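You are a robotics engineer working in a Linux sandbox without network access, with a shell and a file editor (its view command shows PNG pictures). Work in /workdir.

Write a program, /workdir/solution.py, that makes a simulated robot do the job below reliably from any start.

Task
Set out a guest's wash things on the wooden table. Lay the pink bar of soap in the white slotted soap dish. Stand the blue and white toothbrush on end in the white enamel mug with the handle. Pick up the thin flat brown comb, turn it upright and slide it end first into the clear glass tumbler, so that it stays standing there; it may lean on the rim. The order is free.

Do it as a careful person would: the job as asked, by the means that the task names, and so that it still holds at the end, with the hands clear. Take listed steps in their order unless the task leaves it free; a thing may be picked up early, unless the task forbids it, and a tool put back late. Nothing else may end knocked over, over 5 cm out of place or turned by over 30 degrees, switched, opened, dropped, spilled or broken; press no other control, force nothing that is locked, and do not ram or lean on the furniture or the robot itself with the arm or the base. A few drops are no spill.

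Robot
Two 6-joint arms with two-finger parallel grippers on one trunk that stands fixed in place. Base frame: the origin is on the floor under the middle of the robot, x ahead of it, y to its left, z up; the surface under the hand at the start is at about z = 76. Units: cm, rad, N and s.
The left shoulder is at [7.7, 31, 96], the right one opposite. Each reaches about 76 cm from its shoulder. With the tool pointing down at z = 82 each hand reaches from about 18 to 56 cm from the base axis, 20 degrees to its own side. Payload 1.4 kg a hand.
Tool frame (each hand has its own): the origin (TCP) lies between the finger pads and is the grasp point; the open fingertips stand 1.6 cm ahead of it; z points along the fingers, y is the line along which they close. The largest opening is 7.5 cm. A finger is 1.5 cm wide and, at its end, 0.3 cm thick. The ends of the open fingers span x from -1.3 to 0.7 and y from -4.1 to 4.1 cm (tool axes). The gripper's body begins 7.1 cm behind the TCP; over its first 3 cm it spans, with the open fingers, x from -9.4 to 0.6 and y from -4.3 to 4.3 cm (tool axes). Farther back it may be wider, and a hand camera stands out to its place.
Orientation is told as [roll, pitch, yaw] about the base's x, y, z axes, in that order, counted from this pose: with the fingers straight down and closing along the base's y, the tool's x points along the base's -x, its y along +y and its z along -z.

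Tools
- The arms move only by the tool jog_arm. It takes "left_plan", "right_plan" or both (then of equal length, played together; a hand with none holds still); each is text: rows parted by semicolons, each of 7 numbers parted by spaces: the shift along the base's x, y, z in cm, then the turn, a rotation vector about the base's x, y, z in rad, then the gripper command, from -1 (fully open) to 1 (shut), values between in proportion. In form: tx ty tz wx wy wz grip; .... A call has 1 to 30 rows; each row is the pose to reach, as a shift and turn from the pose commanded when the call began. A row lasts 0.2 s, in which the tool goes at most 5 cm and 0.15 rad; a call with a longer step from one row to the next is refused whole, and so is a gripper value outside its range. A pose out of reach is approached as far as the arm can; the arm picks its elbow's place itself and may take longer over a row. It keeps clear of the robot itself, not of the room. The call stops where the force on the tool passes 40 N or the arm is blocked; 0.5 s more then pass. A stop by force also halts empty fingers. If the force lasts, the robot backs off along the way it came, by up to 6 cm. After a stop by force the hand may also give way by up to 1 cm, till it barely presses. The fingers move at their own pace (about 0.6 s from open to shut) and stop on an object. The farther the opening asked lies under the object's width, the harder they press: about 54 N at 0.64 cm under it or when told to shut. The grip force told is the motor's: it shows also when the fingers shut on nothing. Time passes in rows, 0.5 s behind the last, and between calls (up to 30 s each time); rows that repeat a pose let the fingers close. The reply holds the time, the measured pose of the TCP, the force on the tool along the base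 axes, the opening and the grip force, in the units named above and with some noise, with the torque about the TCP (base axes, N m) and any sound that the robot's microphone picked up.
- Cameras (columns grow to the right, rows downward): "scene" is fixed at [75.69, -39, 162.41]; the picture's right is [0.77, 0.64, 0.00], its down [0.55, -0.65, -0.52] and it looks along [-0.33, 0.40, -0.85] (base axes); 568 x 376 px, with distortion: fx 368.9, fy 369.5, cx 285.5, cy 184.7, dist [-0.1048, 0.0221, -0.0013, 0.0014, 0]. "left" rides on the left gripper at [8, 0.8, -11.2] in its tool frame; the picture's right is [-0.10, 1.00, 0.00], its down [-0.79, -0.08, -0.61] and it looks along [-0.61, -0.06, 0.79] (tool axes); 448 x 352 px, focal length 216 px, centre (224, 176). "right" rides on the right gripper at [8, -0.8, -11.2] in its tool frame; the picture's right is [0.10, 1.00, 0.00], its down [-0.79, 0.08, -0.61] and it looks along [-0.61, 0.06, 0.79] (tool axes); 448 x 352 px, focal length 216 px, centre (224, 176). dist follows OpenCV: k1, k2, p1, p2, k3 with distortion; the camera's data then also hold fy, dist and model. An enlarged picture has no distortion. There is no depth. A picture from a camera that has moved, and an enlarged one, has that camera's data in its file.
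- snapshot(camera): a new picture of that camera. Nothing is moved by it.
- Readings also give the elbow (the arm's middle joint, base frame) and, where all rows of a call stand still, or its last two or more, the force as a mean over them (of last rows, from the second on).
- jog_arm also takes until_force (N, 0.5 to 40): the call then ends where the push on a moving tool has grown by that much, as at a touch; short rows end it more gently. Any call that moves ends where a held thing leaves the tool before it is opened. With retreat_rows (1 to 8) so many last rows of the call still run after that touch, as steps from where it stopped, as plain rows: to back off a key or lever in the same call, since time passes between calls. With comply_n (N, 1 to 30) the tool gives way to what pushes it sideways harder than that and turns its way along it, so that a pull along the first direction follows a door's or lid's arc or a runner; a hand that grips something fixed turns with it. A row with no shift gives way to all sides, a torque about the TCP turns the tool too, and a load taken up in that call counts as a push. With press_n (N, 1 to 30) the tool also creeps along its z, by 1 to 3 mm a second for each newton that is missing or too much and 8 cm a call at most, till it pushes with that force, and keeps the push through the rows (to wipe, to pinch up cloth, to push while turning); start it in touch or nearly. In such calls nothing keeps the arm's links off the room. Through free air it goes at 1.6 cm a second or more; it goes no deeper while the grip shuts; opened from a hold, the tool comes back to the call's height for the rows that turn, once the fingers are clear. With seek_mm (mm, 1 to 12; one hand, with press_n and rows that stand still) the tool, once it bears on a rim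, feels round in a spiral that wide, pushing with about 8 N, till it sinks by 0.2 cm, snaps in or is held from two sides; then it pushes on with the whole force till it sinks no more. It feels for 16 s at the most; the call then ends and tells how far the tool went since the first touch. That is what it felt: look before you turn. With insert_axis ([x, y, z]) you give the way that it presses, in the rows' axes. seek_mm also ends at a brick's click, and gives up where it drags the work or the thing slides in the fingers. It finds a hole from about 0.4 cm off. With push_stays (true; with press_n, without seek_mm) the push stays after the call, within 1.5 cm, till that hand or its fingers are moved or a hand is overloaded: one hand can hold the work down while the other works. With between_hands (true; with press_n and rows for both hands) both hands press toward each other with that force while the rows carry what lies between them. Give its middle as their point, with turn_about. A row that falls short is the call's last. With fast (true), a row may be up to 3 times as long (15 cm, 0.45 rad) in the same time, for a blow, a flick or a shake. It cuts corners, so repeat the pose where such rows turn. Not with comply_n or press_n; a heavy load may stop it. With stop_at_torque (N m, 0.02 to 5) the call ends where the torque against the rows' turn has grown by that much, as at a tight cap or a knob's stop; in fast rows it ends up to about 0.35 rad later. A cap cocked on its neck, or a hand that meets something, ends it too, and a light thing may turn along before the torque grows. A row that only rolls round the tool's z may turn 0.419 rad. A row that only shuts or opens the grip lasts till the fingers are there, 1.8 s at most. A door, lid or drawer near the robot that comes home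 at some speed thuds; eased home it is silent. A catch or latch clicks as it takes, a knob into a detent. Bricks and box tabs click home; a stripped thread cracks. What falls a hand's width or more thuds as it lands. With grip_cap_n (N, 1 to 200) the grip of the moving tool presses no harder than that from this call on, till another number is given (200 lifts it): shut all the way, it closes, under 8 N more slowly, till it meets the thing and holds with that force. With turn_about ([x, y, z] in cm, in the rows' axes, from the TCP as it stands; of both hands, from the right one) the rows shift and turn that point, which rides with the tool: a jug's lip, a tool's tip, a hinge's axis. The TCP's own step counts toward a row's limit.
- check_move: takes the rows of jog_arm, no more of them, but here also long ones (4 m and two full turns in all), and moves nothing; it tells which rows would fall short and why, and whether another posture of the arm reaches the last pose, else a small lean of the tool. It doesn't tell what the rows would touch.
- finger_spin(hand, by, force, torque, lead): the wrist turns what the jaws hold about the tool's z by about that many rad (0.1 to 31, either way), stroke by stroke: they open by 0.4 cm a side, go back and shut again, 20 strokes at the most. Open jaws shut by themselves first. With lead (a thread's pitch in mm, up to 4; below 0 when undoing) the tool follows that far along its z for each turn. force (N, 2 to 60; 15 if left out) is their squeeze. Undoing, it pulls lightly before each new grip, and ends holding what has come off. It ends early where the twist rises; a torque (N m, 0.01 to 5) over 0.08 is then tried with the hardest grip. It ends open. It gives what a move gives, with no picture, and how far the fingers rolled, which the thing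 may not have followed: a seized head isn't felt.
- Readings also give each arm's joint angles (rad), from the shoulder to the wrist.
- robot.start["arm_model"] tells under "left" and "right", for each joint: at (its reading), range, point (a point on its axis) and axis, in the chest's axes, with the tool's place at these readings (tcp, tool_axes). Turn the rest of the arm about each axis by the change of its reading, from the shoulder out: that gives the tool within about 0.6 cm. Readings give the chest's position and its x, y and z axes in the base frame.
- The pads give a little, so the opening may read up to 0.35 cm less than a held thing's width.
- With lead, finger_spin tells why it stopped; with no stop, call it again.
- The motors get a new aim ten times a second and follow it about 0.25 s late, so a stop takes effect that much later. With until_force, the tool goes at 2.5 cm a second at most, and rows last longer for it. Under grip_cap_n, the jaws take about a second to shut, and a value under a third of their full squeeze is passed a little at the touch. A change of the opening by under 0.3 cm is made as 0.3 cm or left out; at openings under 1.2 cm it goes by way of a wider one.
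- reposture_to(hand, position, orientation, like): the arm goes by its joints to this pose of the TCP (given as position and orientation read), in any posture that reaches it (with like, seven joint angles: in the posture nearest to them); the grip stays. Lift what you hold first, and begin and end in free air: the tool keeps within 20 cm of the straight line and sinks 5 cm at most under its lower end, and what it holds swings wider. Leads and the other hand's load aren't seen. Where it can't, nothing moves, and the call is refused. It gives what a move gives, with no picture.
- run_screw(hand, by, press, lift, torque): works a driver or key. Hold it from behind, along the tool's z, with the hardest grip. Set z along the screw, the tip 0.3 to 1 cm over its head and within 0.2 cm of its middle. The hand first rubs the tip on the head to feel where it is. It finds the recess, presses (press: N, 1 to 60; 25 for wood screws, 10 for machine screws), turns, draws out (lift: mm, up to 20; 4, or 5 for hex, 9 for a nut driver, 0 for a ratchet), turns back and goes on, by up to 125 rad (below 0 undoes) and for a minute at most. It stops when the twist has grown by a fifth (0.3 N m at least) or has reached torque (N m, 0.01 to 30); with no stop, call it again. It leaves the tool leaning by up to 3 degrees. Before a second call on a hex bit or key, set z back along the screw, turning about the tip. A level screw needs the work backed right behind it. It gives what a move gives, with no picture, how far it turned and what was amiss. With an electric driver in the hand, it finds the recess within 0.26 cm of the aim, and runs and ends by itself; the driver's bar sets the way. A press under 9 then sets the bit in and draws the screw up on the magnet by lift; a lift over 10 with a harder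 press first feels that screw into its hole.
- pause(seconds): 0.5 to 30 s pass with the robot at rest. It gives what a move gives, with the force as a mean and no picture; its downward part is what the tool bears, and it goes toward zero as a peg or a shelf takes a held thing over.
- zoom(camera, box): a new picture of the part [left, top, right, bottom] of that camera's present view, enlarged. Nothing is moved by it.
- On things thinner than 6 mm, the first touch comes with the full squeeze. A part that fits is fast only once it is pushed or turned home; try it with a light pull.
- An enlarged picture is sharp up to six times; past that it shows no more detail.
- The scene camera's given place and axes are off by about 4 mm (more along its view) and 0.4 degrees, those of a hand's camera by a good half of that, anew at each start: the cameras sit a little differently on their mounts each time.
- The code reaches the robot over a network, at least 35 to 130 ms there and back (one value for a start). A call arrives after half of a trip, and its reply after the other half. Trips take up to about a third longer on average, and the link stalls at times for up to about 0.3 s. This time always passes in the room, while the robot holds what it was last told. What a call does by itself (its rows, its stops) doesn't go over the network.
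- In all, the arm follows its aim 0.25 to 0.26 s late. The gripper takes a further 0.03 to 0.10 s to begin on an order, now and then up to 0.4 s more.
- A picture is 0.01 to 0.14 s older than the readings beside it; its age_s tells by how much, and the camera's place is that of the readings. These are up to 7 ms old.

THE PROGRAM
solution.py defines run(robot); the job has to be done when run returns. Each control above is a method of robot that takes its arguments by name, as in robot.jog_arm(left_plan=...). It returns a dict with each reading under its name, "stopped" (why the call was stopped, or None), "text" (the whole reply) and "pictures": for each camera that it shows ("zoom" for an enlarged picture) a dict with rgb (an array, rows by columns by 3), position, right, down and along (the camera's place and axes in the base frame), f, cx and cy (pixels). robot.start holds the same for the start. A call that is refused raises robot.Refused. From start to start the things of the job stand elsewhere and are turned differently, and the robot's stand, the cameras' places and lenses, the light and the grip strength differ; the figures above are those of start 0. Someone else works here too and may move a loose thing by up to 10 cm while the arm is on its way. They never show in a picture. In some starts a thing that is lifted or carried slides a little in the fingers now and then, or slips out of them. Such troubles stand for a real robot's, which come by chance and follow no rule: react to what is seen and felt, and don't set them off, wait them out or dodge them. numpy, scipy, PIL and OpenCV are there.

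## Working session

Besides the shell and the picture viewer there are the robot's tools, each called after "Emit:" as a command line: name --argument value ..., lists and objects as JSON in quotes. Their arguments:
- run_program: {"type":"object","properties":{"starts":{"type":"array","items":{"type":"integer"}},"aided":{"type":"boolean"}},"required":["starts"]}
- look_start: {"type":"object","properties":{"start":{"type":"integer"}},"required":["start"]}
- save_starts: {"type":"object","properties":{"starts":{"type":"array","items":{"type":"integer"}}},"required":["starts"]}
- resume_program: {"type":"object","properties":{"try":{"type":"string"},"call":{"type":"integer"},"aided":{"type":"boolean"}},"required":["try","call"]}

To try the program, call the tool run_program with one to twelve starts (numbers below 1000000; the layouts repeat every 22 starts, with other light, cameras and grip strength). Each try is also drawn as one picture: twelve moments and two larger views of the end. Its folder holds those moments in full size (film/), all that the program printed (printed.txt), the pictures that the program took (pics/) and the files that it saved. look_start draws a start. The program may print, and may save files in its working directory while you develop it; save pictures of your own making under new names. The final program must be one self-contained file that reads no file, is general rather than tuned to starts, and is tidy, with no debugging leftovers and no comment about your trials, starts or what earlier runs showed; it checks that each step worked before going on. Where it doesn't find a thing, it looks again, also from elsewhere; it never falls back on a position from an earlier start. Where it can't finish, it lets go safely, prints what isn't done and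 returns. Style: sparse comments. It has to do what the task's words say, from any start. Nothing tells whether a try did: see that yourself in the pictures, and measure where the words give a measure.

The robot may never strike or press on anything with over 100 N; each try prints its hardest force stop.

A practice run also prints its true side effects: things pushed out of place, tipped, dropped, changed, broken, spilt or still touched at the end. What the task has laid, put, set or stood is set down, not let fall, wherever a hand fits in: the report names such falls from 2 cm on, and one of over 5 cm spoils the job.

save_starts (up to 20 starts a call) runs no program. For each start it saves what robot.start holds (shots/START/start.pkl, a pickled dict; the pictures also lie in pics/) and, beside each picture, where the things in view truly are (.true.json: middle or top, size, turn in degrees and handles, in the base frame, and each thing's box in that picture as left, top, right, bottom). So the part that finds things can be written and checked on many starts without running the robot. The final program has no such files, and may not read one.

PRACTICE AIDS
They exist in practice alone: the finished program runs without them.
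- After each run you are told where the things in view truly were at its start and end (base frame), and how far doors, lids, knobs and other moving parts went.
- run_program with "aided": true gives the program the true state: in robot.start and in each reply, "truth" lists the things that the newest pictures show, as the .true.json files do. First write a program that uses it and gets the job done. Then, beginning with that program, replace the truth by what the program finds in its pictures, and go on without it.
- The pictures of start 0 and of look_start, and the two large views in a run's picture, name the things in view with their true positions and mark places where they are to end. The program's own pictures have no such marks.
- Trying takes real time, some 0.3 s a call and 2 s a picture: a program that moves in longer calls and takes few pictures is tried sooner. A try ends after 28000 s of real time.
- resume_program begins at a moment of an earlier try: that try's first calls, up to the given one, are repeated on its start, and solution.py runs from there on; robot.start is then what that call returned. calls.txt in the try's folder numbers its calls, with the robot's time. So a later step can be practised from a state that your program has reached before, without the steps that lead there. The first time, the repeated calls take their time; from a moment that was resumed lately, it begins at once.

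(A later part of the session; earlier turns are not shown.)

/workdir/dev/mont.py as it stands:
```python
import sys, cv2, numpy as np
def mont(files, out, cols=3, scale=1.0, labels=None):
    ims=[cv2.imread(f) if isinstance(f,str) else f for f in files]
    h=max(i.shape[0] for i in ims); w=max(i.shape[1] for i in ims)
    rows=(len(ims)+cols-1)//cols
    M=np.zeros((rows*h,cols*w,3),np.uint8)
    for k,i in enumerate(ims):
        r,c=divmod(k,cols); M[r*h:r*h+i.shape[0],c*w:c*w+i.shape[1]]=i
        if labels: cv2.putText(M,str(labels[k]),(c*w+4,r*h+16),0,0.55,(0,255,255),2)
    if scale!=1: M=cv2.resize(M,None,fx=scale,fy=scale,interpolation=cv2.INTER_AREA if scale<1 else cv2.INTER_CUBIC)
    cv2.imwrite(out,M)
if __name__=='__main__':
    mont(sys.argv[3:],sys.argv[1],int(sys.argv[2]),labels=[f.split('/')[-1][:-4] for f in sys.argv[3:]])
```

```bash
cd /workdir && cat src/f_plan.py
```

```text
# ---------------------------------------------------------------- choosing grips and ways to set down

OPENINGS = {"soap": 7.5, "toothbrush": 4.0, "comb": 6.8}
RELEASES = {"soap": 6.7, "toothbrush": 4.0, "comb": 6.0}
TILTS = {"toothbrush": (6.0, 22.0), "comb": (8.0, 18.0)}
BACK_OFF = {"toothbrush": 15.0, "comb": 12.5}
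PLAY = {"toothbrush": 3.25, "comb": 2.8}
APPROACH = 7.0
HALF_TURN = turn("z", np.pi)

# The thing is taken in the pose `frame`, with the tool at `grip` in that frame, and set down at `rest`.
Way = namedtuple("Way", "cost arm frame grip rest home")


def raised(t, height):
    return shift(z=height) @ t


def grips(name):
    """Tool poses in the thing's frame and their costs. A long thing is to stand on its -x end."""
    leans = np.radians([-32, -24, -16, -8, 0, 8, 16, 24, 32, 39, 45])
    alongs = {"soap": [0, -1, 1], "toothbrush": [2.2, 3.5, -1.5, -5], "comb": [5.2, 6.5, 0.5]}[name]
    flip, lean, along = grid([0, np.pi], leans, alongs).T
    tool = turn("z", flip) @ turn("y", -lean) @ DOWN
    if name == "soap":
        return shift(along) @ tool @ shift(0.1, 0.0, -0.7), 1.2 * lean ** 2 + 0.7 * abs(along)
    tips = apply(tool, FINGER_TIP)
    tool = shift(along - tips[..., 0].mean(1), 0.0, -SIZES[name][2] / 2 - tips[..., 2].min(1)) @ tool
    return tool, (2.0 if name == "comb" else 0.7) * np.maximum(lean + 0.2, 0) + 0.2 * abs(along - alongs[0])


def rests(name, home):
    """Poses of a thing in its home and their costs."""
    floor = shift(*home[:2, 3], TABLE + FLOORS[HOMES[name]])
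    if name == "soap":
        steps = [0, -0.12, 0.12, -0.24, 0.24]
        flip, skew, nod, roll = grid([0, np.pi], steps, steps, steps + [-0.36, 0.36]).T
        turned = pose(rotation=home[:3, :3]) @ turn("z", flip + skew) @ turn("y", nod) @ turn("x", roll)
        height = SOAP[2] / 2 + 2.8 * abs(nod) + 1.4 * abs(roll)
        return floor @ shift(z=height) @ turned, sum(3 * abs(a) + 12 * a ** 2 for a in (skew, 1.3 * nod, roll))
    heading, tilt, aside = grid(np.arange(36) * np.pi / 18, np.radians(TILTS[name]), [0, -0.15, 0.15]).T
    upright = turn("x", aside * (0.6 if name == "comb" else 1.0)) @ turn("y", tilt - np.pi / 2)
    poses = floor @ turn("z", heading) @ shift(PLAY[name] - 7.8 * np.tan(tilt), 0, 0.15) @ upright @ shift(SIZES[name][0] / 2)
    return poses, 1.5 * (tilt > tilt.min()) + 7 * abs(aside)


def descent(world, name, home, rest):
    """Poses of a thing on its way down to rest: waiting above, ready to enter and entered."""
    if not home:
        return [raised(rest, height) for height in (APPROACH, 3.0, 1.5)]
    rim = SIZES[home][2] - FLOORS[home]
    if name != "soap":
        foot = (rest @ shift(-SIZES[name][0] / 2))[..., :3, 3]
        rest = pose((world.things[home][:3, 3] - foot) * [1, 1, 0]) @ rest
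    return [raised(rest, rim + height) for height in (2.5, 1.2, -1.0)]


def withdrawal(name, home, tool):
    """Tool poses that take the open hand out of the range in which a standing thing can topple."""
    if home and name != "soap":
        return [raised(tool @ shift(z=-BACK_OFF[name] * share), share) for share in (0.5, 1.0)]
    return [raised(tool, 5.0)]


def reach_cost(arm, series):
    """Joints along each series of tool poses, and a cost that grows toward the limits and near past failures."""
    tools = np.stack(series, -3)
    q, room = arm.calibration.joints(tools)
    cost = np.where(room.min(-1) > 0.04, 0.1 / np.maximum(room.min(-1), 0.04), np.inf)
    for tool in arm.shunned:
        cost += 0.7 * (norm((tools - tool)[..., :3, 1:] * [15, 15, 1]).max(-1) < 2.5).any(-1)
    return q, cost


def crowding(arm, q, gap, load=None, touch=()):
    free = arm.clearance(q, gap, load, touch).min((-2, -1))
    return np.where(free > 0.2, 1.5 / np.maximum(free + 0.3, 0.5) ** 1.5, np.inf)


def pick_options(arm, name):
    """Grips on a thing where it lies: its frames, the grips, their costs and the joints above them."""
    where = arm.rig.world.things[name]
    holds, costs = grips(name)
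    frames = [where, where @ HALF_TURN][:1 + (name == "comb")]
    if name != "soap" and apply(where, BALLS[name][0])[:, 0].min() < 24:
        frames += [pose(0.9 * where[:3, 1] * np.sign(where[0, 1])) @ frame for frame in frames]  # the fingers draw it over
    frames = np.repeat(frames, len(holds), 0)
    holds = np.resize(holds, frames.shape)
    costs = np.resize(costs, len(frames)) + norm(frames[:, :3, 3] - where[:3, 3])
    q, cost = reach_cost(arm, [raised(frames @ holds, height) for height in (APPROACH, 3.0, 0.0)])
    costs = costs + cost + crowding(arm, q, OPENINGS[name], touch=("table", name))
    usable = np.isfinite(costs)
    return frames[usable], holds[usable], costs[usable] + 0.1 * norm((q[usable, 0] - arm.q) * JOINT_COST), q[usable, 0]


def held_options(arm):
    return {arm: (np.eye(4)[None], inverse(arm.load[1])[None], np.zeros(1), arm.q[None])}


def ways(arm, name, picks, places, home):
    """The cheapest workable pairs of a grip and a place to set down, best first."""
    (frames, holds, pick_costs, starts), (poses, place_costs), world = picks, places, arm.rig.world
    i, j = np.indices((len(holds), len(poses))).reshape(2, -1)
    if home and name != "soap":
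        above_rim = holds[i, 0, 3] + SIZES[name][0] / 2 > SIZES[home][2] - FLOORS[home] + 2.4
        i, j = i[above_rim], j[above_rim]
    if len(i):
        near = np.isfinite(reach_cost(arm, [poses[j] @ holds[i]])[1])
        i, j = i[near], j[near]
    if not len(i):
        return []
    series = [where[j] @ holds[i] for where in (*descent(world, name, home, poses)[::2], poses)]
    q, cost = reach_cost(arm, [*series, *withdrawal(name, home, series[-1])])
    cost += pick_costs[i] + place_costs[j] + 0.35 * norm((q[:, 0] - starts[i]) * JOINT_COST)
    order, found = np.argsort(cost)[:np.isfinite(cost).sum()], []
    for part in (order[k:k + 150] for k in range(0, min(len(order), 3000), 150)):
        if found and cost[part[0]] + 0.4 > found[0].cost:
            break
        touch = ("table", home) if home else ("table",)
        total = cost[part] + crowding(arm, q[part, :3], RELEASES[name], (name, inverse(holds[i[part]])[:, None]), touch)
        total += 0.3 * crowding(arm, q[part, 3:], RELEASES[name], touch=(name,))
        if home and name != "soap":
            mouth = apply(world.things[home], grid([-3, 3], [-3, 3], [4.5, 9]))
            total += 0.8 * blocked(arm.rig.overview.camera[:3, 3], mouth, *arm.balls(q[part, 0], RELEASES[name]))
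        found += [Way(c, arm, frames[i[k]], holds[i[k]], poses[j[k]], home) for c, k in zip(total, part) if c < np.inf]
        found.sort(key=lambda way: way.cost)
    return found


def ways_home(name, picks):
    found = [way for arm, options in picks.items()
             for way in ways(arm, name, options, rests(name, arm.rig.world.things[HOMES[name]]), HOMES[name])]
    return sorted(found, key=lambda way: way.cost)


def free_spots(world, name, near):
    """Poses in which a thing would lie on the bare table with room round it, and their costs."""
    places = grid(np.arange(28, 56, 4.5), np.arange(-32, 33, 4.5), np.arange(12) * np.pi / 6)
    poses = resting(name, places.T)
    points = apply(poses, BALLS[name][0])
    room = world.distance(points, ("table", name)).min(1)
    inland = ndimage.binary_erosion(world.top, iterations=3)[tuple((points[..., :2] - world.area.low).astype(int).T)]
    usable = (room > 4.5) & inland.all(0)
    return poses[usable], (6 / np.maximum(room, 1) + 0.02 * norm(places[:, :2] - near[:2, 3]))[usable]


def way_round(rig, name, picks):
    """The best way to lay a thing somewhere else from where it can be taken home, or None."""
    world, best = rig.world, None
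    before = world.things.get(name)
    poses, costs = free_spots(world, name, before if before is not None else next(iter(picks)).tool)
    for heading in np.unique(poses[:, :2, 0].round(2), axis=0):
        alike = norm(poses[:, :2, 0] - heading) < 0.1
        for side in (poses[:, 1, 3] > 10, poses[:, 1, 3] < -10, abs(poses[:, 1, 3]) <= 10):
            places = poses[alike & side], costs[alike & side]
            first = [way for arm, options in picks.items() for way in ways(arm, name, options, places, None)[:1]]
            first = min(first, key=lambda way: way.cost, default=None)
            if first is None or (best and 0.5 * first.cost + 1.5 > best.cost):
                continue
            world.things[name] = first.rest
            then = ways_home(name, {arm: pick_options(arm, name) for arm in rig.arms})
            if then and (best is None or 0.5 * first.cost + then[0].cost < best.cost):
                best = first._replace(cost=0.5 * first.cost + then[0].cost)
    world.things.pop(name, None)
    if before is not None:
        world.things[name] = before
    return best


def plan(rig, name, picks):
    """Ways to take a thing home or, where that is much easier, to lay it elsewhere first."""
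    direct = ways_home(name, picks)
    if direct and direct[0].cost < 5.0:
        return direct
    indirect = way_round(rig, name, picks)
    if indirect and (not direct or indirect.cost + 1.5 < direct[0].cost):
        return [indirect] + direct
    return direct
```

```bash
cd /workdir && cat src/h_job.py
```

```text
# ---------------------------------------------------------------- the job

SURVEY = [(25, 22, 101, -10, 0), (33, 12, 97, -95, -5), (50, 14, 98, -20, 22), (42, 22, 97, 65, 12)]
LOOKOUTS = grid([24, 42, 58], [-8, 14, -30, 34], [TABLE + 2])
GAPS = {"soap": (5.0, 6.0), "toothbrush": (0.45, 1.7), "comb": (3.4, 4.3)}
HELD = {"soap": 0.22, "toothbrush": 0.36, "comb": 0.32}
SURE = {"soap": 0.42, "toothbrush": 0.3, "comb": 0.3}
LYING = {"soap": 0.4, "toothbrush": 0.42, "comb": 0.3}
SQUEEZES = {"soap": 30, "toothbrush": 45, "comb": 30}
GUARD = 18


def apart(name, a, b):
    """How far the ends of a thing move between two of its poses."""
    ends = grid([-0.5, 0.5], [0], [0]) * SIZES[name] * (PATTERNS[name].period > 0)
    turns = [np.eye(4)] + [HALF_TURN] * (PATTERNS[name].period == np.pi)
    return min(norm(apply(a, ends) - apply(b @ t, ends)).max() for t in turns)


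def aligned(where, like):
    return where if where[:3, 0] @ like[:3, 0] > 0 else where @ HALF_TURN


def seated(name, where, home):
    """Whether a thing in this pose rests on the floor of its home."""
    floor = TABLE + FLOORS[HOMES[name]]
    if name == "soap":
        x, y = (inverse(home) @ where)[:2, 3]
        return abs(x) < 1.9 and abs(y) < 1.5 and where[2, 3] < floor + SOAP[2] / 2 + 0.7 and where[2, 2] > 0.95
    foot = (where @ shift(-SIZES[name][0] / 2))[:3, 3]
    return norm(foot[:2] - home[:2, 3]) < 4.8 and foot[2] < floor + 1.2 and where[2, 0] > 0.62


class Job:
    def __init__(self, robot):
        self.rig = Rig(robot)
        self.eyes, self.world, self.arms = Eyes(self.rig), self.rig.world, self.rig.arms
        self.things, self.done = self.world.things, set()

    def park(self, *arms):
        for arm in arms:
            if norm(arm.q - PARK) > 0.15:
                arm.opening = FULL_GAP
                arm.travel(PARK)

    def locate(self, name, looks, radius=None):
        """Update a thing's place from the looks, within the radius of its last place or anywhere."""
        looks, before = [look for look in looks if look], self.things.get(name)
        if not looks:
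            return False
        score, place = search(name, looks, before[:2, 3] if radius else None, radius)
        where = resting(name, place)
        same = before is not None and apart(name, where, before) < 1.0
        if score < PATTERNS[name].least * (0.65 if same else 1.0):
            return False
        if HOMES.get(name) in self.things:
            offsets = norm((apply(where, BALLS[name][0]) - self.things[HOMES[name]][:3, 3])[:, :2])
            if name != "soap" and offsets.min() < 3.5:
                return False
            if name == "soap" and self.world.distance_to("dish", apply(where, BALLS[name][0])).min() < 0.5:
                where = fit(name, looks, raised(where, 1.0), raised(where, 1.0), np.repeat([1.2, 0.25], 3))[1]
            elif name == "soap":
                where = fit_on_table(name, looks[:2], where)[1]
        self.things[name] = aligned(where, before) if same else where
        return True

    def spot(self, name):
        """Look for a thing with the scene camera, near its last place and then on the whole table."""
        self.park(*self.arms)
        last = self.things.get(name)
        if last is not None and self.locate(name, [self.eyes.scene(surroundings(last, 16, SIZES[name][2]))], 22):
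            return True
        return self.locate(name, [self.eyes.whole_table()])

    def hunt(self, name):
        """Look for a thing with the hands' cameras, all over the table."""
        looks, last = [self.eyes.whole_table()], self.things.get(name)
        points = LOOKOUTS if last is None else np.r_[[last[:3, 3]], LOOKOUTS[np.argsort(norm(LOOKOUTS - last[:3, 3]))]]
        for point in points:
            looks.append(self.eyes.watch(point, self.arms))
            self.park(*self.arms)
            if looks[-1] and (self.locate(name, looks[-1:]) or self.locate(name, looks)):
                return
        raise Hopeless(f"the {name} was not found")

    def find(self, name):
        if not self.spot(name):
            self.hunt(name)

    def survey(self):
        self.park(*self.arms)
        looks = [self.eyes.whole_table()]
        for name in ("comb", "tumbler"):
            self.locate(name, looks)
        self.eyes.grain = GrainMap([self.eyes.bare(view) for view in looks[0].views])
        self.things.clear()
        for arm in self.arms:
            arm.opening = FULL_GAP
            for x, y, z, yaw, lean in SURVEY:
                tool = shift(x, y * arm.side, z) @ turn("z", np.radians(yaw) * arm.side) @ turn("y", -np.radians(lean)) @ DOWN
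                with reported():
                    arm.travel(solve(arm.side, tool)[0])
                    arm.rest()
                    looks.append(self.eyes.hand(arm))
            self.park(arm)
        looks = [look for look in looks if look]
        for name in SIZES:
            if not self.locate(name, looks):
                with reported():
                    self.find(name)
        self.world.carve(looks)

    def choose(self, name):
        for margin in (1.0, 2.5, 4.0):
            self.world.update(margin)
            found = plan(self.rig, name, {arm: pick_options(arm, name) for arm in self.arms})
            if found:
                return found[0]
        raise Hopeless(f"there is no way to take the {name} to the {HOMES[name]}")

    def still_there(self, name, arm):
        """Look at a thing under the hand again; tells whether it lies where it was thought to lie."""
        before = self.things[name]
        looks = [self.eyes.hand(arm)]
        score, where = fit_on_table(name, looks, before)
        if score < LYING[name]:
            score, where = fit_on_table(name, [self.eyes.scene(surroundings(before, 12, 3))], before)
        if score < LYING[name]:
            raise Trouble(f"the {name} is not where it was")
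        self.things[name] = where
        return apart(name, where, before) < 1.3

    def approach(self, name):
        """Bring an open hand to just above a thing, following it if it is moved; gives the way and the grasp."""
        for _ in range(4):
            way = self.choose(name)
            arm = way.arm
            self.park(self.rig.other(arm))
            arm.opening = OPENINGS[name]
            grip = inverse(aligned(self.things[name], way.frame)) @ way.frame @ way.grip
            above = raised(way.frame @ way.grip, APPROACH)
            arm.travel(arm.calibration.joints(above)[0])
            arm.settle(above, 0.4, 1)
            if self.still_there(name, arm):
                target = aligned(self.things[name], way.frame) @ grip
                low = raised(target, SIZES[name][2] + 1.0)
                arm.line(raised(target, APPROACH - 1.0), low, step=2.0)
                arm.settle(low, 0.2, 2)
                if self.still_there(name, arm):
                    return way, aligned(self.things[name], way.frame) @ grip
                arm.line(raised(target, APPROACH))
        raise Trouble(f"the {name} does not lie still")

    @staticmethod
    def touch_down(arm, target):
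        """Lower the fingertips until the table holds them up."""
        arm.line(raised(target, 0.5), step=1.0)
        arm.settle(raised(target, 0.5), rounds=3)
        for depth in (1.0, 0.5, 0.5, 0.5, 0.5):
            height = arm.tool[2, 3]
            arm.send([raised(arm.aim, -depth * share) for share in (0.5, 1, 1)])
            if depth < 1.0 and height - arm.tool[2, 3] < 0.15:
                break

    @staticmethod
    def holds(arm):
        return arm.load is not None and GAPS[arm.load[0]][0] < arm.gap < GAPS[arm.load[0]][1]

    def pick(self, name):
        way, target = self.approach(name)
        arm = way.arm
        if name == "soap":
            arm.line(target, step=1.0, until_force=GUARD)
            arm.settle(target, rounds=2)
        else:
            self.touch_down(arm, target)
        arm.set_fingers(0.0, grip_cap_n=SQUEEZES[name])
        arm.load = name, inverse(way.grip)
        where = self.things.pop(name)
        if not self.holds(arm):
            raise Trouble(f"the fingers missed the {name}")
        out = max(PLATFORM[0][0, 3] + PLATFORM[1][0] / 2 + 2.5 - apply(where, BALLS[name][0])[:, 0].min(), 0.0)
        arm.line(raised(target, 1.3), shift(out, 0, 1.3) @ target, shift(out, 0, APPROACH) @ target)
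        return way

    def choose_held(self, arm, aside=False):
        name = arm.load[0]
        found = [] if aside else plan(self.rig, name, held_options(arm))
        found = found or ways(arm, name, held_options(arm)[arm], free_spots(self.world, name, arm.tool), None)
        if not found:
            raise Trouble(f"there is no place to set the {name} down")
        return found[0]

    def inspect(self, arm, home):
        """See where the home stands now and how the load sits in the fingers."""
        name, held = arm.load
        points = apply(arm.tool @ held, BALLS[name][0])
        region = np.r_[points + 5, points - 5, surroundings(self.things[home], 12, 0) if home else points]
        looks = [self.eyes.hand(arm), self.eyes.scene(region)]
        found = not home or any(self.locate(home, [look], 19) for look in looks[name != "soap":])
        score, seen = fit_in_hand(name, looks, arm.tool, held)
        hidden = name != "soap" and looks[1].views[0].shows(points[:len(points) // 2]).mean() < 0.5
        if not found or score < HELD[name] or (home and hidden):
            other = self.rig.other(arm)
            middle = points.mean(0) if found else self.things[home][:3, 3]
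            looks.append(self.eyes.watch((middle + self.things.get(home, arm.tool)[:3, 3]) / 2, [other], 0.75))
            self.park(other)
            found = found or self.locate(home, looks[2:], 19) or self.locate(home, looks[1:], 19)
            score, seen = fit_in_hand(name, looks, arm.tool, held)
        if not self.holds(arm):
            raise Trouble(f"the {name} has slipped out")
        if score > 0.7 * HELD[name]:
            arm.load = name, pose(seen[:3, 3], held[:3, :3]) if name == "soap" else seen
        elif home:
            raise Unsure(f"it is not clear how the {name} sits in the fingers")
        if not found:
            raise Unsure(f"the {home} is no longer seen")

    def carry(self, name, way):
        """Bring the load above its place, planning anew if the place moves or the load slides; gives the way."""
        arm = way.arm
        for _ in range(5):
            hover = descent(self.world, name, way.home, way.rest)[0] @ way.grip
            arm.travel(arm.calibration.joints(hover)[0])
            arm.settle(hover, 0.4, 1)
            before = self.things.get(way.home)
            self.inspect(arm, way.home)
            moved = np.eye(4) if before is None else aligned(self.things[way.home], before) @ inverse(before)
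            now = way._replace(grip=inverse(arm.load[1]), rest=moved @ way.rest)
            change = difference(now.rest @ now.grip, way.rest @ way.grip)
            if norm(change[:3]) < 1.3 and norm(change[3:]) < 0.1:
                return now
            way = self.choose_held(arm)
        raise Trouble(f"the {name} could not be brought to rest above its place")

    def has_entered(self, arm, home):
        """False if a long load is seen to have swung or slid so that it misses the mouth of its home."""
        name, held = arm.load
        if home not in ("mug", "tumbler"):
            return True
        looks = [self.eyes.hand(arm), self.eyes.scene(surroundings(self.things[home], 11, SIZES[name][0]))]
        score, seen = fit_in_hand(name, looks, arm.tool, held)
        axis = apply(arm.tool @ seen, grid(np.linspace(-0.5, 0.5, 30) * SIZES[name][0], [0], [0]))
        mouth = axis[abs(axis[:, 2] - TABLE - SIZES[home][2] + 1.0) < 1.0]
        if score < HELD[name] or (norm(mouth[:, :2] - self.things[home][:2, 3]) < SIZES[home][0] / 2).any():
            return True
        arm.load = name, seen
        return False

    def set_down(self, name, way):
        arm, target = way.arm, way.rest @ way.grip
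        _, ready, entered = (where @ way.grip for where in descent(self.world, name, way.home, way.rest))
        arm.line(ready)
        arm.settle(ready, 0.2, 2)
        if way.home:
            before = self.things[way.home]
            self.locate(way.home, [self.eyes.scene(surroundings(before, 14, SIZES[way.home][2]))], 19)
            if apart(way.home, self.things[way.home], before) > 1.5:
                raise Trouble(f"the {way.home} was moved")
        with suppress(Stopped):
            arm.line(entered, target, step=1.0, until_force=GUARD)
            arm.settle(target, 0.2, 1)
        if self.holds(arm) and (norm((arm.tool - target)[:3, 3]) > 1.6 or not self.has_entered(arm, way.home)):
            arm.line(entered if arm.tool[2, 3] < entered[2, 3] else ready, raised(ready, 1.0))
            raise Trouble(f"the {name} did not go down into its place")
        self.things[name], arm.load = arm.tool @ arm.load[1], None
        arm.set_fingers(RELEASES[name])
        arm.line(*withdrawal(name, way.home, target))

    def confirm(self, name, close=None, likely=False):
        """Whether the thing is seen to rest in its home; a weaker match will do where that is likely anyway."""
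        home = HOMES[name]
        scene = self.eyes.scene(surroundings(self.things[home], 10, SIZES[name][0]))
        for slope in (0.7, 0.2, None):
            looks = [look for look in (scene, close) if look]
            if name == "soap" or close:
                self.locate(home, looks, 14)
                score, where = fit_in_home(name, looks, self.things[home])
                expected = name in self.things and norm((where - self.things[name])[:3, 3]) < 1.2
                if score > SURE[name] * (0.73 if likely or expected else 1.0) and seated(name, where, self.things[home]):
                    self.things[name] = where
                    return True
            if slope:
                self.park(*self.arms)
                close = self.eyes.watch(raised(self.things[home], SIZES[home][2] / 2)[:3, 3], self.arms, slope)
        return False

    def recover(self):
        """Empty the hands that have lost their load, and lift them clear."""
        for arm in self.arms:
            arm.rest()
            arm.shunned.append(arm.tool)
            if norm(arm.q - PARK) < 0.15 or self.holds(arm):
                continue
            if arm.load:
                name, where = arm.load[0], arm.tool @ arm.load[1]
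                self.things[name], arm.load = resting(name, (*where[:2, 3], np.arctan2(where[1, 0], where[0, 0]))), None
                arm.set_fingers(max(arm.gap + 1.2, 2.5))
            with suppress(Trouble):
                arm.line(raised(arm.tool @ shift(z=-3.0), 3.0))

    def attempt(self, name):
        """One go at taking a thing home; tells whether it is there."""
        holder = next((arm for arm in self.arms if arm.load), None)
        if holder:
            way = self.choose_held(holder)
        else:
            self.find(HOMES[name])
            spotted = self.spot(name)
            if (not spotted or seated(name, self.things[name], self.things[HOMES[name]])) and self.confirm(name, likely=True):
                return True
            if not spotted:
                self.hunt(name)
            way = self.pick(name)
        way = self.carry(name, way)
        self.set_down(name, way)
        return bool(way.home) and self.confirm(name, self.eyes.hand(way.arm))

    def let_go(self):
        """Lay down whatever is still held."""
        for arm in self.arms:
            for _ in range(3):
                if arm.load:
                    with reported(self.recover):
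                        name, way = arm.load[0], self.choose_held(arm, aside=True)
                        arm.travel(arm.calibration.joints(raised(way.rest @ way.grip, APPROACH))[0])
                        self.set_down(name, way)

    def deliver(self, name):
        for _ in range(8):
            with reported(self.recover) as outcome:
                if self.attempt(name):
                    self.done.add(name)
                    break
            if isinstance(outcome.trouble, Hopeless):
                break
            if isinstance(outcome.trouble, Unsure):
                self.let_go()
        self.let_go()

    def review(self):
        """With the hands out of the way, see that what was done still holds."""
        for name in sorted(self.done):
            self.park(*self.arms)
            where = self.things[name]
            look = self.eyes.scene(surroundings(where, 10, SIZES[name][0]))
            score = fit(name, [look], where, where, np.repeat([0.25, 0.03], 3))[0]
            if score < 0.7 * SURE[name] and not self.confirm(name):
                self.done.discard(name)

    def run(self):
        with reported():
            self.survey()
            for _ in range(2):
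                for name in HOMES:
                    if name not in self.done:
                        self.deliver(name)
                with reported(self.recover):
                    self.review()
                if len(self.done) == len(HOMES):
                    break
        for arm in self.arms:
            with reported():
                self.park(arm)
        for name, home in HOMES.items():
            print(f"The {name} is in the {home}." if name in self.done else f"Not done: the {name} was not seen in the {home}.")


class reported:
    """Prints a trouble instead of passing it on, and then runs the remedy."""

    def __init__(self, remedy=None):
        self.remedy, self.trouble = remedy, None

    def __enter__(self):
        return self

    def __exit__(self, kind, error, trace):
        if not isinstance(error, Trouble):
            return False
        print(f"Trouble: {error}.")
        self.trouble = error
        if self.remedy:
            with suppress(Trouble):
                self.remedy()
        return True


def run(robot):
    Job(robot).run()
```

```bash
cd /workdir && cat src/d_world.py src/e_arm.py dev/t11.py dev/load.py
```

```text
# ---------------------------------------------------------------- obstacles

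SIZES = {"soap": SOAP, "dish": DISH, "toothbrush": BRUSH, "comb": COMB,
         "mug": np.array([8.8, 8.8, 8.0]), "tumbler": np.array([8.0, 8.0, 9.2])}
HOMES = {"soap": "dish", "toothbrush": "mug", "comb": "tumbler"}
FLOORS = {"dish": 1.0, "mug": 0.4, "tumbler": 1.2}
BALLS = {"soap": (grid([-2.5, 0, 2.5], [-1.1, 1.1], [0]), 1.8),
         "toothbrush": (grid(np.linspace(-8.8, 8.8, 12), [0], [0]), 0.8),
         "comb": (grid(np.linspace(-8.1, 8.1, 10), [-1.3, 1.3], [0]), 0.8)}
MUG_HANDLE = 7.5
PLATFORM = shift(2.0, 0.0, 82.7), np.array([28.2, 86.6, 6.2])
MAST = shift(0.0, 0.0, 120.0), np.array([7.0, 7.0, 80.0])


def resting(name, place):
    """Pose of the middle of a thing that rests on the table at (x, y, yaw)."""
    return shift(place[0], place[1], TABLE + SIZES[name][2] / 2) @ turn("z", place[2])


def box_distance(points, where, size):
    d = np.abs((points - where[:3, 3]) @ where[:3, :3]) - size / 2
    return norm(np.maximum(d, 0)) + np.minimum(d.max(-1), 0)


def cylinder_distance(points, where, radius, height):
    d = np.stack([norm(points[..., :2] - where[:2, 3]) - radius, points[..., 2] - TABLE - height], -1)
    return norm(np.maximum(d, 0)) + np.minimum(d.max(-1), 0)


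def ball_distance(points, centres, radii):
    square = (points ** 2).sum(-1)[..., None] + (centres ** 2).sum(-1)[..., None, :] - 2 * points @ np.swapaxes(centres, -1, -2)
    return (np.sqrt(np.maximum(square, 0)) - radii).min(-1)


def blocked(eyes, points, centres, radii):
    """The share of the points that the balls hide from each eye."""
    ray = (points - eyes[..., None, :])[..., None, :]
    to_ball = (centres - eyes[..., None, :])[..., None, :, :]
    along = np.clip((to_ball * ray).sum(-1) / (ray ** 2).sum(-1), 0, 1)
    return (norm(along[..., None] * ray - to_ball) < radii).any(-1).mean(-1)


class World:
    """The six things of the job as simple solids, and all else on the table as a distance field."""

    def __init__(self):
        self.things, self.area = {}, Area(WORK_LOW, WORK_HIGH, 1.0)
        ahead = self.area.points(0)[..., 0]
        self.heights, self.top = np.select([ahead > 68, ahead > 14], [22.0, 9.5]), ahead > 18
        self.update(0.0)

    def update(self, margin):
        """Rebuild the field, taking the table to be bare within the margin round each known thing."""
        heights = self.heights.copy()
        for name in self.things:
            heights[self.distance_to(name, self.area.points(TABLE + 0.5)) < margin] = 0
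        heights = ndimage.grey_opening(heights, 3)
        solid = np.arange(48) < heights[..., None]
        solid[0, 0, 0] = True
        self.field = ndimage.distance_transform_edt(~solid) - 1.0
        return heights

    def carve(self, looks):
        """Space is free wherever a camera sees bare wood through it."""
        levels = np.arange(0.0, 27.0, 1.5)
        points = np.concatenate([self.area.points(TABLE + z) for z in levels])
        woods, seen = 0, 0
        for look in looks:
            masks = [cv2.morphologyEx((Cues(v.rgb * look.gains)["wood"] > 0.6) * v.clear, cv2.MORPH_CLOSE, disc(3))
                     for v in look.views]
            woods += np.any([v.sample(cv2.erode(m, disc(5)), points) > 0.9 for v, m in zip(look.views, masks)], 0)
            seen += np.any([v.sample(v.clear, self.area.points(TABLE)) > 0.9 for v in look.views], 0)
        woods = woods.reshape((len(levels),) + self.area.shape)
        woods[-1] = 1
        labels = ndimage.label(ndimage.binary_opening(woods[0], disc(7)))[0]
        wood = np.argwhere(labels == np.argmax(np.bincount(labels.ravel())[1:]) + 1)[:, ::-1]
        top = np.zeros(self.area.shape, np.uint8)
        cv2.fillConvexPoly(top, cv2.convexHull(np.r_[wood, wood + [0, 30]].astype(np.int32)), 1)
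        self.top = ndimage.binary_erosion(top, iterations=2, border_value=1) & (self.area.points(0)[..., 0] > 18)
        self.heights = np.maximum(levels[np.argmax(woods > 0, 0)], 4.0 * (woods[0] < 0.3 * seen)) * self.top
        self.heights = self.update(3.0)

    def distance_to(self, name, points):
        if name == "table":
            return points[..., 2] - TABLE
        where, size = self.things[name], SIZES[name]
        if name == "mug":
            return np.minimum(cylinder_distance(points, where, size[0] / 2, size[2]),
                              cylinder_distance(points, where, MUG_HANDLE, size[2] - 0.9))
        if name == "tumbler":
            return cylinder_distance(points, where, size[0] / 2, size[2])
        return box_distance(points, where, size)

    def distance(self, points, skip=()):
        index = np.moveaxis(points - [*self.area.low, TABLE + 0.5], -1, 0)
        out = ndimage.map_coordinates(self.field, index, order=1, mode="nearest")
        out = np.hypot(np.maximum(out, 0), np.maximum(-index[0], 0)) + np.minimum(out, 0)
        for name in {"table", *self.things} - set(skip):
            out = np.minimum(out, self.distance_to(name, points))
        return out


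# ---------------------------------------------------------------- moving the arms

PARK = np.array([-1.45, -0.15, 1.85, 1.2, np.pi / 2, 0.0])
JOINT_COST = np.array([1.0, 1.0, 0.8, 0.5, 0.5, 0.3])
ROW_LIMIT = 30


class Arm:
    def __init__(self, rig, name):
        self.rig, self.name, self.side = rig, name, SIDES[name]
        self.calibration = Calibration(self.side)
        self.aim, self.opening = self.read(), min(self.gap, FULL_GAP)
        self.shunned = []  # tool poses at which something went wrong
        self.load = None  # name and pose in the tool frame of the thing that is held

    def read(self):
        position, angles = (self.rig.reading[f"{self.name}_{key}"] for key in ("position", "orientation"))
        return pose(position, Rotation.from_euler("xyz", angles).as_matrix()) @ DOWN

    @property
    def q(self):
        return solve(self.side, self.read())[0]

    @property
    def tool(self):
        return self.calibration.tool(self.q)

    @property
    def gap(self):
        return self.rig.reading[self.name + "_finger_gap"]

    def balls(self, q, gap, load=None):
        """Centres and radii in the map: first the links, then the hand, then the load."""
        tool, links, link_radii = chain(self.side, q + self.calibration.offsets)
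        hand, hand_radii = hand_balls(gap)
        centres, radii = [links, apply(tool, hand)], [link_radii, hand_radii]
        if load:
            points, radius = BALLS[load[0]]
            centres.append(apply(tool @ load[1], points))
            radii.append(np.full(len(points), radius))
        return apply(self.calibration.frame, np.concatenate(centres, -2)), np.concatenate(radii)

    def clearance(self, q, gap, load=None, touch=()):
        """Free space round each ball of the arm and its load; fingertips and load may meet what is in touch."""
        centres, radii = self.balls(q, gap, load)
        world, bulky = self.rig.world, np.flatnonzero(radii[:HAND_END] > 1.0)
        skip = load[:1] if load else ()
        free = world.distance(centres, (*skip, *touch))
        for name in {"table", *world.things} & set(touch):
            free[..., bulky] = np.minimum(free[..., bulky], world.distance_to(name, centres[..., bulky, :]) + 0.5)
        for where, size in (PLATFORM, MAST):
            free = np.minimum(free, box_distance(centres, self.calibration.frame @ where, size))
        as_read = box_distance(apply(chain(self.side, q)[0], hand_balls(gap)[0]), *PLATFORM) - 0.3
        free[..., LINK_BALLS:HAND_END] = np.minimum(free[..., LINK_BALLS:HAND_END], as_read)
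        other = self.rig.other(self)
        theirs, their_radii = other.balls(other.q, other.gap, other.load)
        some = np.r_[:LINK_BALLS, LINK_BALLS:HAND_END - 4:5, HAND_END - 4, HAND_END:len(theirs):2]
        free = np.minimum(free, ball_distance(centres, theirs[some], their_radii[some] + 1.5))
        free[..., 13:] = np.minimum(free[..., 13:], ball_distance(centres[..., 13:, :], centres[..., :6, :], radii[:6] + 0.8))
        free[..., LINK_BALLS:] = np.minimum(free[..., LINK_BALLS:], ball_distance(
            centres[..., LINK_BALLS:, :], centres[..., 6:11, :], radii[6:11]))
        free[..., :2] = np.inf
        return free - radii

    def route(self, goal, margin=2.5):
        """Joint angles that lead to the goal through free space, or None."""
        def clearance(q):
            return self.clearance(q, max(self.gap, self.opening), self.load)

        start = self.q
        needed = np.minimum(margin, clearance(np.array([start, goal])).min(0) - 0.15)
        random = np.random.default_rng(0)
        for count, spread in ((0, 0.0), (120, 0.3), (250, 0.7)):
            vias = start + random.random((count, 1)) * (goal - start)
            vias += random.normal(size=(count, 6)) * random.uniform(0.3, 1.2, (count, 1)) * spread
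            vias = vias[solve(self.side, chain(self.side, vias)[0])[1] > 0.05] if count else vias
            vias = vias[((vias > JOINT_LOW) & (vias < JOINT_HIGH)).all(1)]
            nodes = np.vstack([start, goal, vias[(clearance(vias) > needed).all(1)] if count else vias])
            costs, tested = norm((nodes[:, None] - nodes) * JOINT_COST) + 0.05, {}
            while len(tested) < 400:
                before = csgraph.dijkstra(costs, indices=1, return_predecessors=True)[1]
                if before[0] < 0:
                    break
                legs = [(0, before[0])]
                while legs[-1][1] != 1:
                    legs.append((legs[-1][1], before[legs[-1][1]]))
                for i, j in legs:
                    if (i, j) not in tested:
                        tested[i, j] = np.linspace(nodes[i], nodes[j], int(costs[i, j] / 0.02) + 3)[1:]
                        if (clearance(tested[i, j]) < needed).any():
                            costs[i, j] = costs[j, i] = np.inf
                            break
                else:
                    return np.concatenate([tested[leg] for leg in legs])
        return None

    def send(self, poses, **options):
        """One call of jog_arm through poses as the motors read them; tells whether it ran through."""
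        rows = np.c_[difference(np.asarray(poses), self.aim), np.full(len(poses), 1 - 2 * self.opening / FULL_GAP)]
        plan = ";".join(" ".join(f"{value:.4f}" for value in row) for row in rows)
        reply = self.rig.call("jog_arm", **{self.name + "_plan": plan}, **options)
        short = re.search(rf"out of reach[^:]*: row [\d, ]*\b{len(poses)}\b", reply["text"])
        self.aim = self.read() if short or reply["stopped"] else poses[-1]
        return not reply["stopped"] and norm(difference(self.aim, poses[-1]) * np.repeat([1, 10], 3)) < 1.2

    def follow(self, path, step, **options):
        """Run along dense joint angles, by about step cm a row, with a soft start and stop."""
        poses = np.concatenate([[self.aim], chain(self.side, path)[0]])
        moves = difference(poses[1:], poses[:-1])
        way = np.r_[0, np.cumsum(np.maximum(norm(moves[:, :3]) / step, norm(moves[:, 3:]) / min(0.045 * step, 0.135)) + 1e-6)]
        rows = []
        for at in np.r_[np.linspace(0.4, way[-1] - 0.4, int(way[-1]) + 2) if way[-1] > 1 else [], way[-1]]:
            k = min(np.searchsorted(way, at, "right") - 1, len(moves) - 1)
            rows.append(displaced(poses[k], moves[k] * (at - way[k]) / (way[k + 1] - way[k])))
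        for first in range(0, len(rows), ROW_LIMIT):
            part = rows[first:first + ROW_LIMIT]
            if not self.send(part, **options) and (self.rig.reading["stopped"] or not self.send(between(self.aim, part[-1], 4))):
                raise Stopped(f"the {self.name} arm was stopped: {self.rig.reading['stopped'] or 'out of reach'}")

    def travel(self, goal):
        path = self.route(goal)
        path = self.route(goal, 1.0) if path is None else path
        if path is None:
            raise Trouble(f"there is no free way for the {self.name} arm")
        self.follow(path, 2.8 if self.load else 4.2)

    def line(self, *targets, step=1.5, **options):
        """Move the tool straight through the targets."""
        corners = [self.tool, *targets]
        poses = np.concatenate([between(a, b, int(norm(difference(a, b)) / 0.5) + 1) for a, b in zip(corners, corners[1:])])
        path, room = self.calibration.joints(poses)
        if room.min() < -0.02:
            raise Trouble(f"the {self.name} arm does not reach there")
        self.follow(path, step, **options)

    def settle(self, target, within=0.12, rounds=4):
        """Make up for friction and sag until the readings show the target."""
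        wanted = chain(self.side, self.calibration.joints(target)[0])[0]
        for _ in range(rounds):
            error = np.clip(difference(wanted, self.read()), -np.repeat([1.5, 0.06], 3), np.repeat([1.5, 0.06], 3))
            if norm(error[:3]) < within and norm(error[3:]) < 0.07 * within:
                break
            if not self.send([displaced(self.aim, error)] * 2):
                break

    def rest(self):
        self.send([self.aim])

    def set_fingers(self, opening, **options):
        self.opening = float(np.clip(opening, 0.0, FULL_GAP))
        self.send([self.aim] * 3, **options)


class Rig:
    def __init__(self, robot):
        self.robot, self.reading, self.world = robot, robot.start, World()
        self.arms = [Arm(self, name) for name in SIDES]
        self.overview = View(robot.start["pictures"]["scene"])

    def other(self, arm):
        return self.arms[arm is self.arms[0]]

    def call(self, tool, **arguments):
        try:
            reply = getattr(self.robot, tool)(**arguments)
        except self.robot.Refused as refusal:
            raise Trouble(f"{tool} was refused: {refusal}") from refusal
        if "left_position" in reply:
            self.reading = reply
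        return reply

exec(open('/workdir/dev/load.py').read())
class R: pass
def fake(s):
    r=R(); r.start=dict(pickle.load(open(f'/workdir/shots/{s}/start.pkl','rb')))
    for h in SIDES:
        t=chain(SIDES[h],PARK)[0]; r.start[h+'_position']=t[:3,3]; r.start[h+'_orientation']=Rotation.from_matrix((t@DOWN)[:3,:3]).as_euler('xyz')
    g=Rig(r); g.world.heights*=0; T=truth(s)
    for n in T: g.world.things[n]=resting(n,T[n])
    g.world.update(1.0); return g
def describe(name,hold):
    z=hold[:3,2]; flip=hold[1,1]<0
    return 'flip%d lean%4.0f roll%3.0f'%(flip,np.degrees(np.arctan2(z[0]*(-1 if flip else 1),-z[2])),np.degrees(np.arcsin(z[1])))
if __name__=='__main__':
  for s in (map(int,sys.argv[1:]) if sys.argv[1:] else range(22)):
    g=fake(s); o='%2d'%s; g.world.top=g.world.area.points(0)[...,0]>22
    for n in HOMES:
      for k in range(2):
        t0=time.time(); w=plan(g,n,{a:pick_options(a,n) for a in g.arms})
        if not w: o+=' | %-45s'%(n+' NONE'); break
        w=w[0]
        o+=' | %.1f %s %s dn%3.0f %.1fs'%(w.cost,w.arm.name[0],describe(n,w.grip)[:14],np.degrees(np.arccos(-(w.rest@w.grip)[2,2])),time.time()-t0)
        if n=='soap': o+=' t%2.0f'%np.degrees(np.arccos(w.rest[2,2]))
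        g.world.things[n]=w.rest
        if w.home: break
        o+=' RELAY %s'%w.rest[:2,3]
    print(o)
import sys,glob,pickle,time,os
sys.path.insert(0,'/workdir/dev')
exec(''.join(open(f).read() for f in sorted(glob.glob('/workdir/src/*.py'))))
from kin import truth as _truth
from mont import mont
np.set_printoptions(precision=2,suppress=True,linewidth=200)
def truth(s):
    T=_truth(s)
    if s%22==15: T['soap dish']={'centre':[67.3,5.5,77.2],'yaw':104}
    out={}
    for k,n in [('soap','bar of soap'),('dish','soap dish'),('toothbrush','toothbrush'),('comb','comb'),('tumbler','tumbler')]:
        out[k]=np.r_[T[n]['centre'][:2],np.radians(T[n]['yaw'])]
    y=np.radians(T['enamel mug']['yaw']); out['mug']=np.r_[np.array(T['enamel mug']['centre'][:2])-1.5*np.array([np.cos(y),np.sin(y)]),y]
    return out
def rd(r,h):
    return pose(r[h+'_position'],Rotation.from_euler('xyz',r[h+'_orientation']).as_matrix())@DOWN
def hide_robot(v,r,cal):
    for h in SIDES:
        q=solve(SIDES[h],rd(r,h))[0]
        t,c,rad=chain(SIDES[h],q+cal[h].offsets); hc,hr=hand_balls(r[h+'_finger_gap'])
        v.hide(apply(cal[h].frame,np.r_[c,apply(t,hc)]),np.r_[rad,hr])
def survey(run):
    if os.path.exists(run+'/sv.pkl'): 
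        o=pickle.load(open(run+'/sv.pkl','rb'))
    else: o=None
    d=pickle.load(open(run+'/data.pkl','rb'))
    cal={h:Calibration(SIDES[h]) for h in SIDES}
    tiles=[View(t) for t in d['tiles']]
    for v in tiles: hide_robot(v,d['parked'],cal)
    hands=[]; cams=[]
    if o is None: M=GrainMap(tiles)
    for k,(h,c,r,p) in enumerate(d['shots']):
        v=View(p); t=rd(r,h); q=solve(SIDES[h],t)[0]; rel=inverse(t)@v.camera
        v.camera=cal[h].tool(q)@cal[h].mount@rel; pred=v.camera
        hide_robot(v,r,cal)
        cam=M.register(v,11 if len(cal[h].samples)<1 else 5) if o is None else o[k]
        cams.append(cam)
        if cam is None: print(run,k,'FAIL'); continue
        if o is None: print(h[0],difference(cam@inverse(rel),pred@inverse(rel))*[1,1,1,57,57,57],end=' ' if k%4<3 else '\n')
        cal[h].add(q,cam@inverse(rel)); v.camera=cam; hands.append(v)
    pickle.dump(cams,open(run+'/sv.pkl','wb'))
    return tiles,hands,cal
RUNS=[(int(r.split('start')[1]),r) for r in sorted(glob.glob('/workdir/runs/008_*'),key=lambda r:int(r.split('start')[1]))]
```

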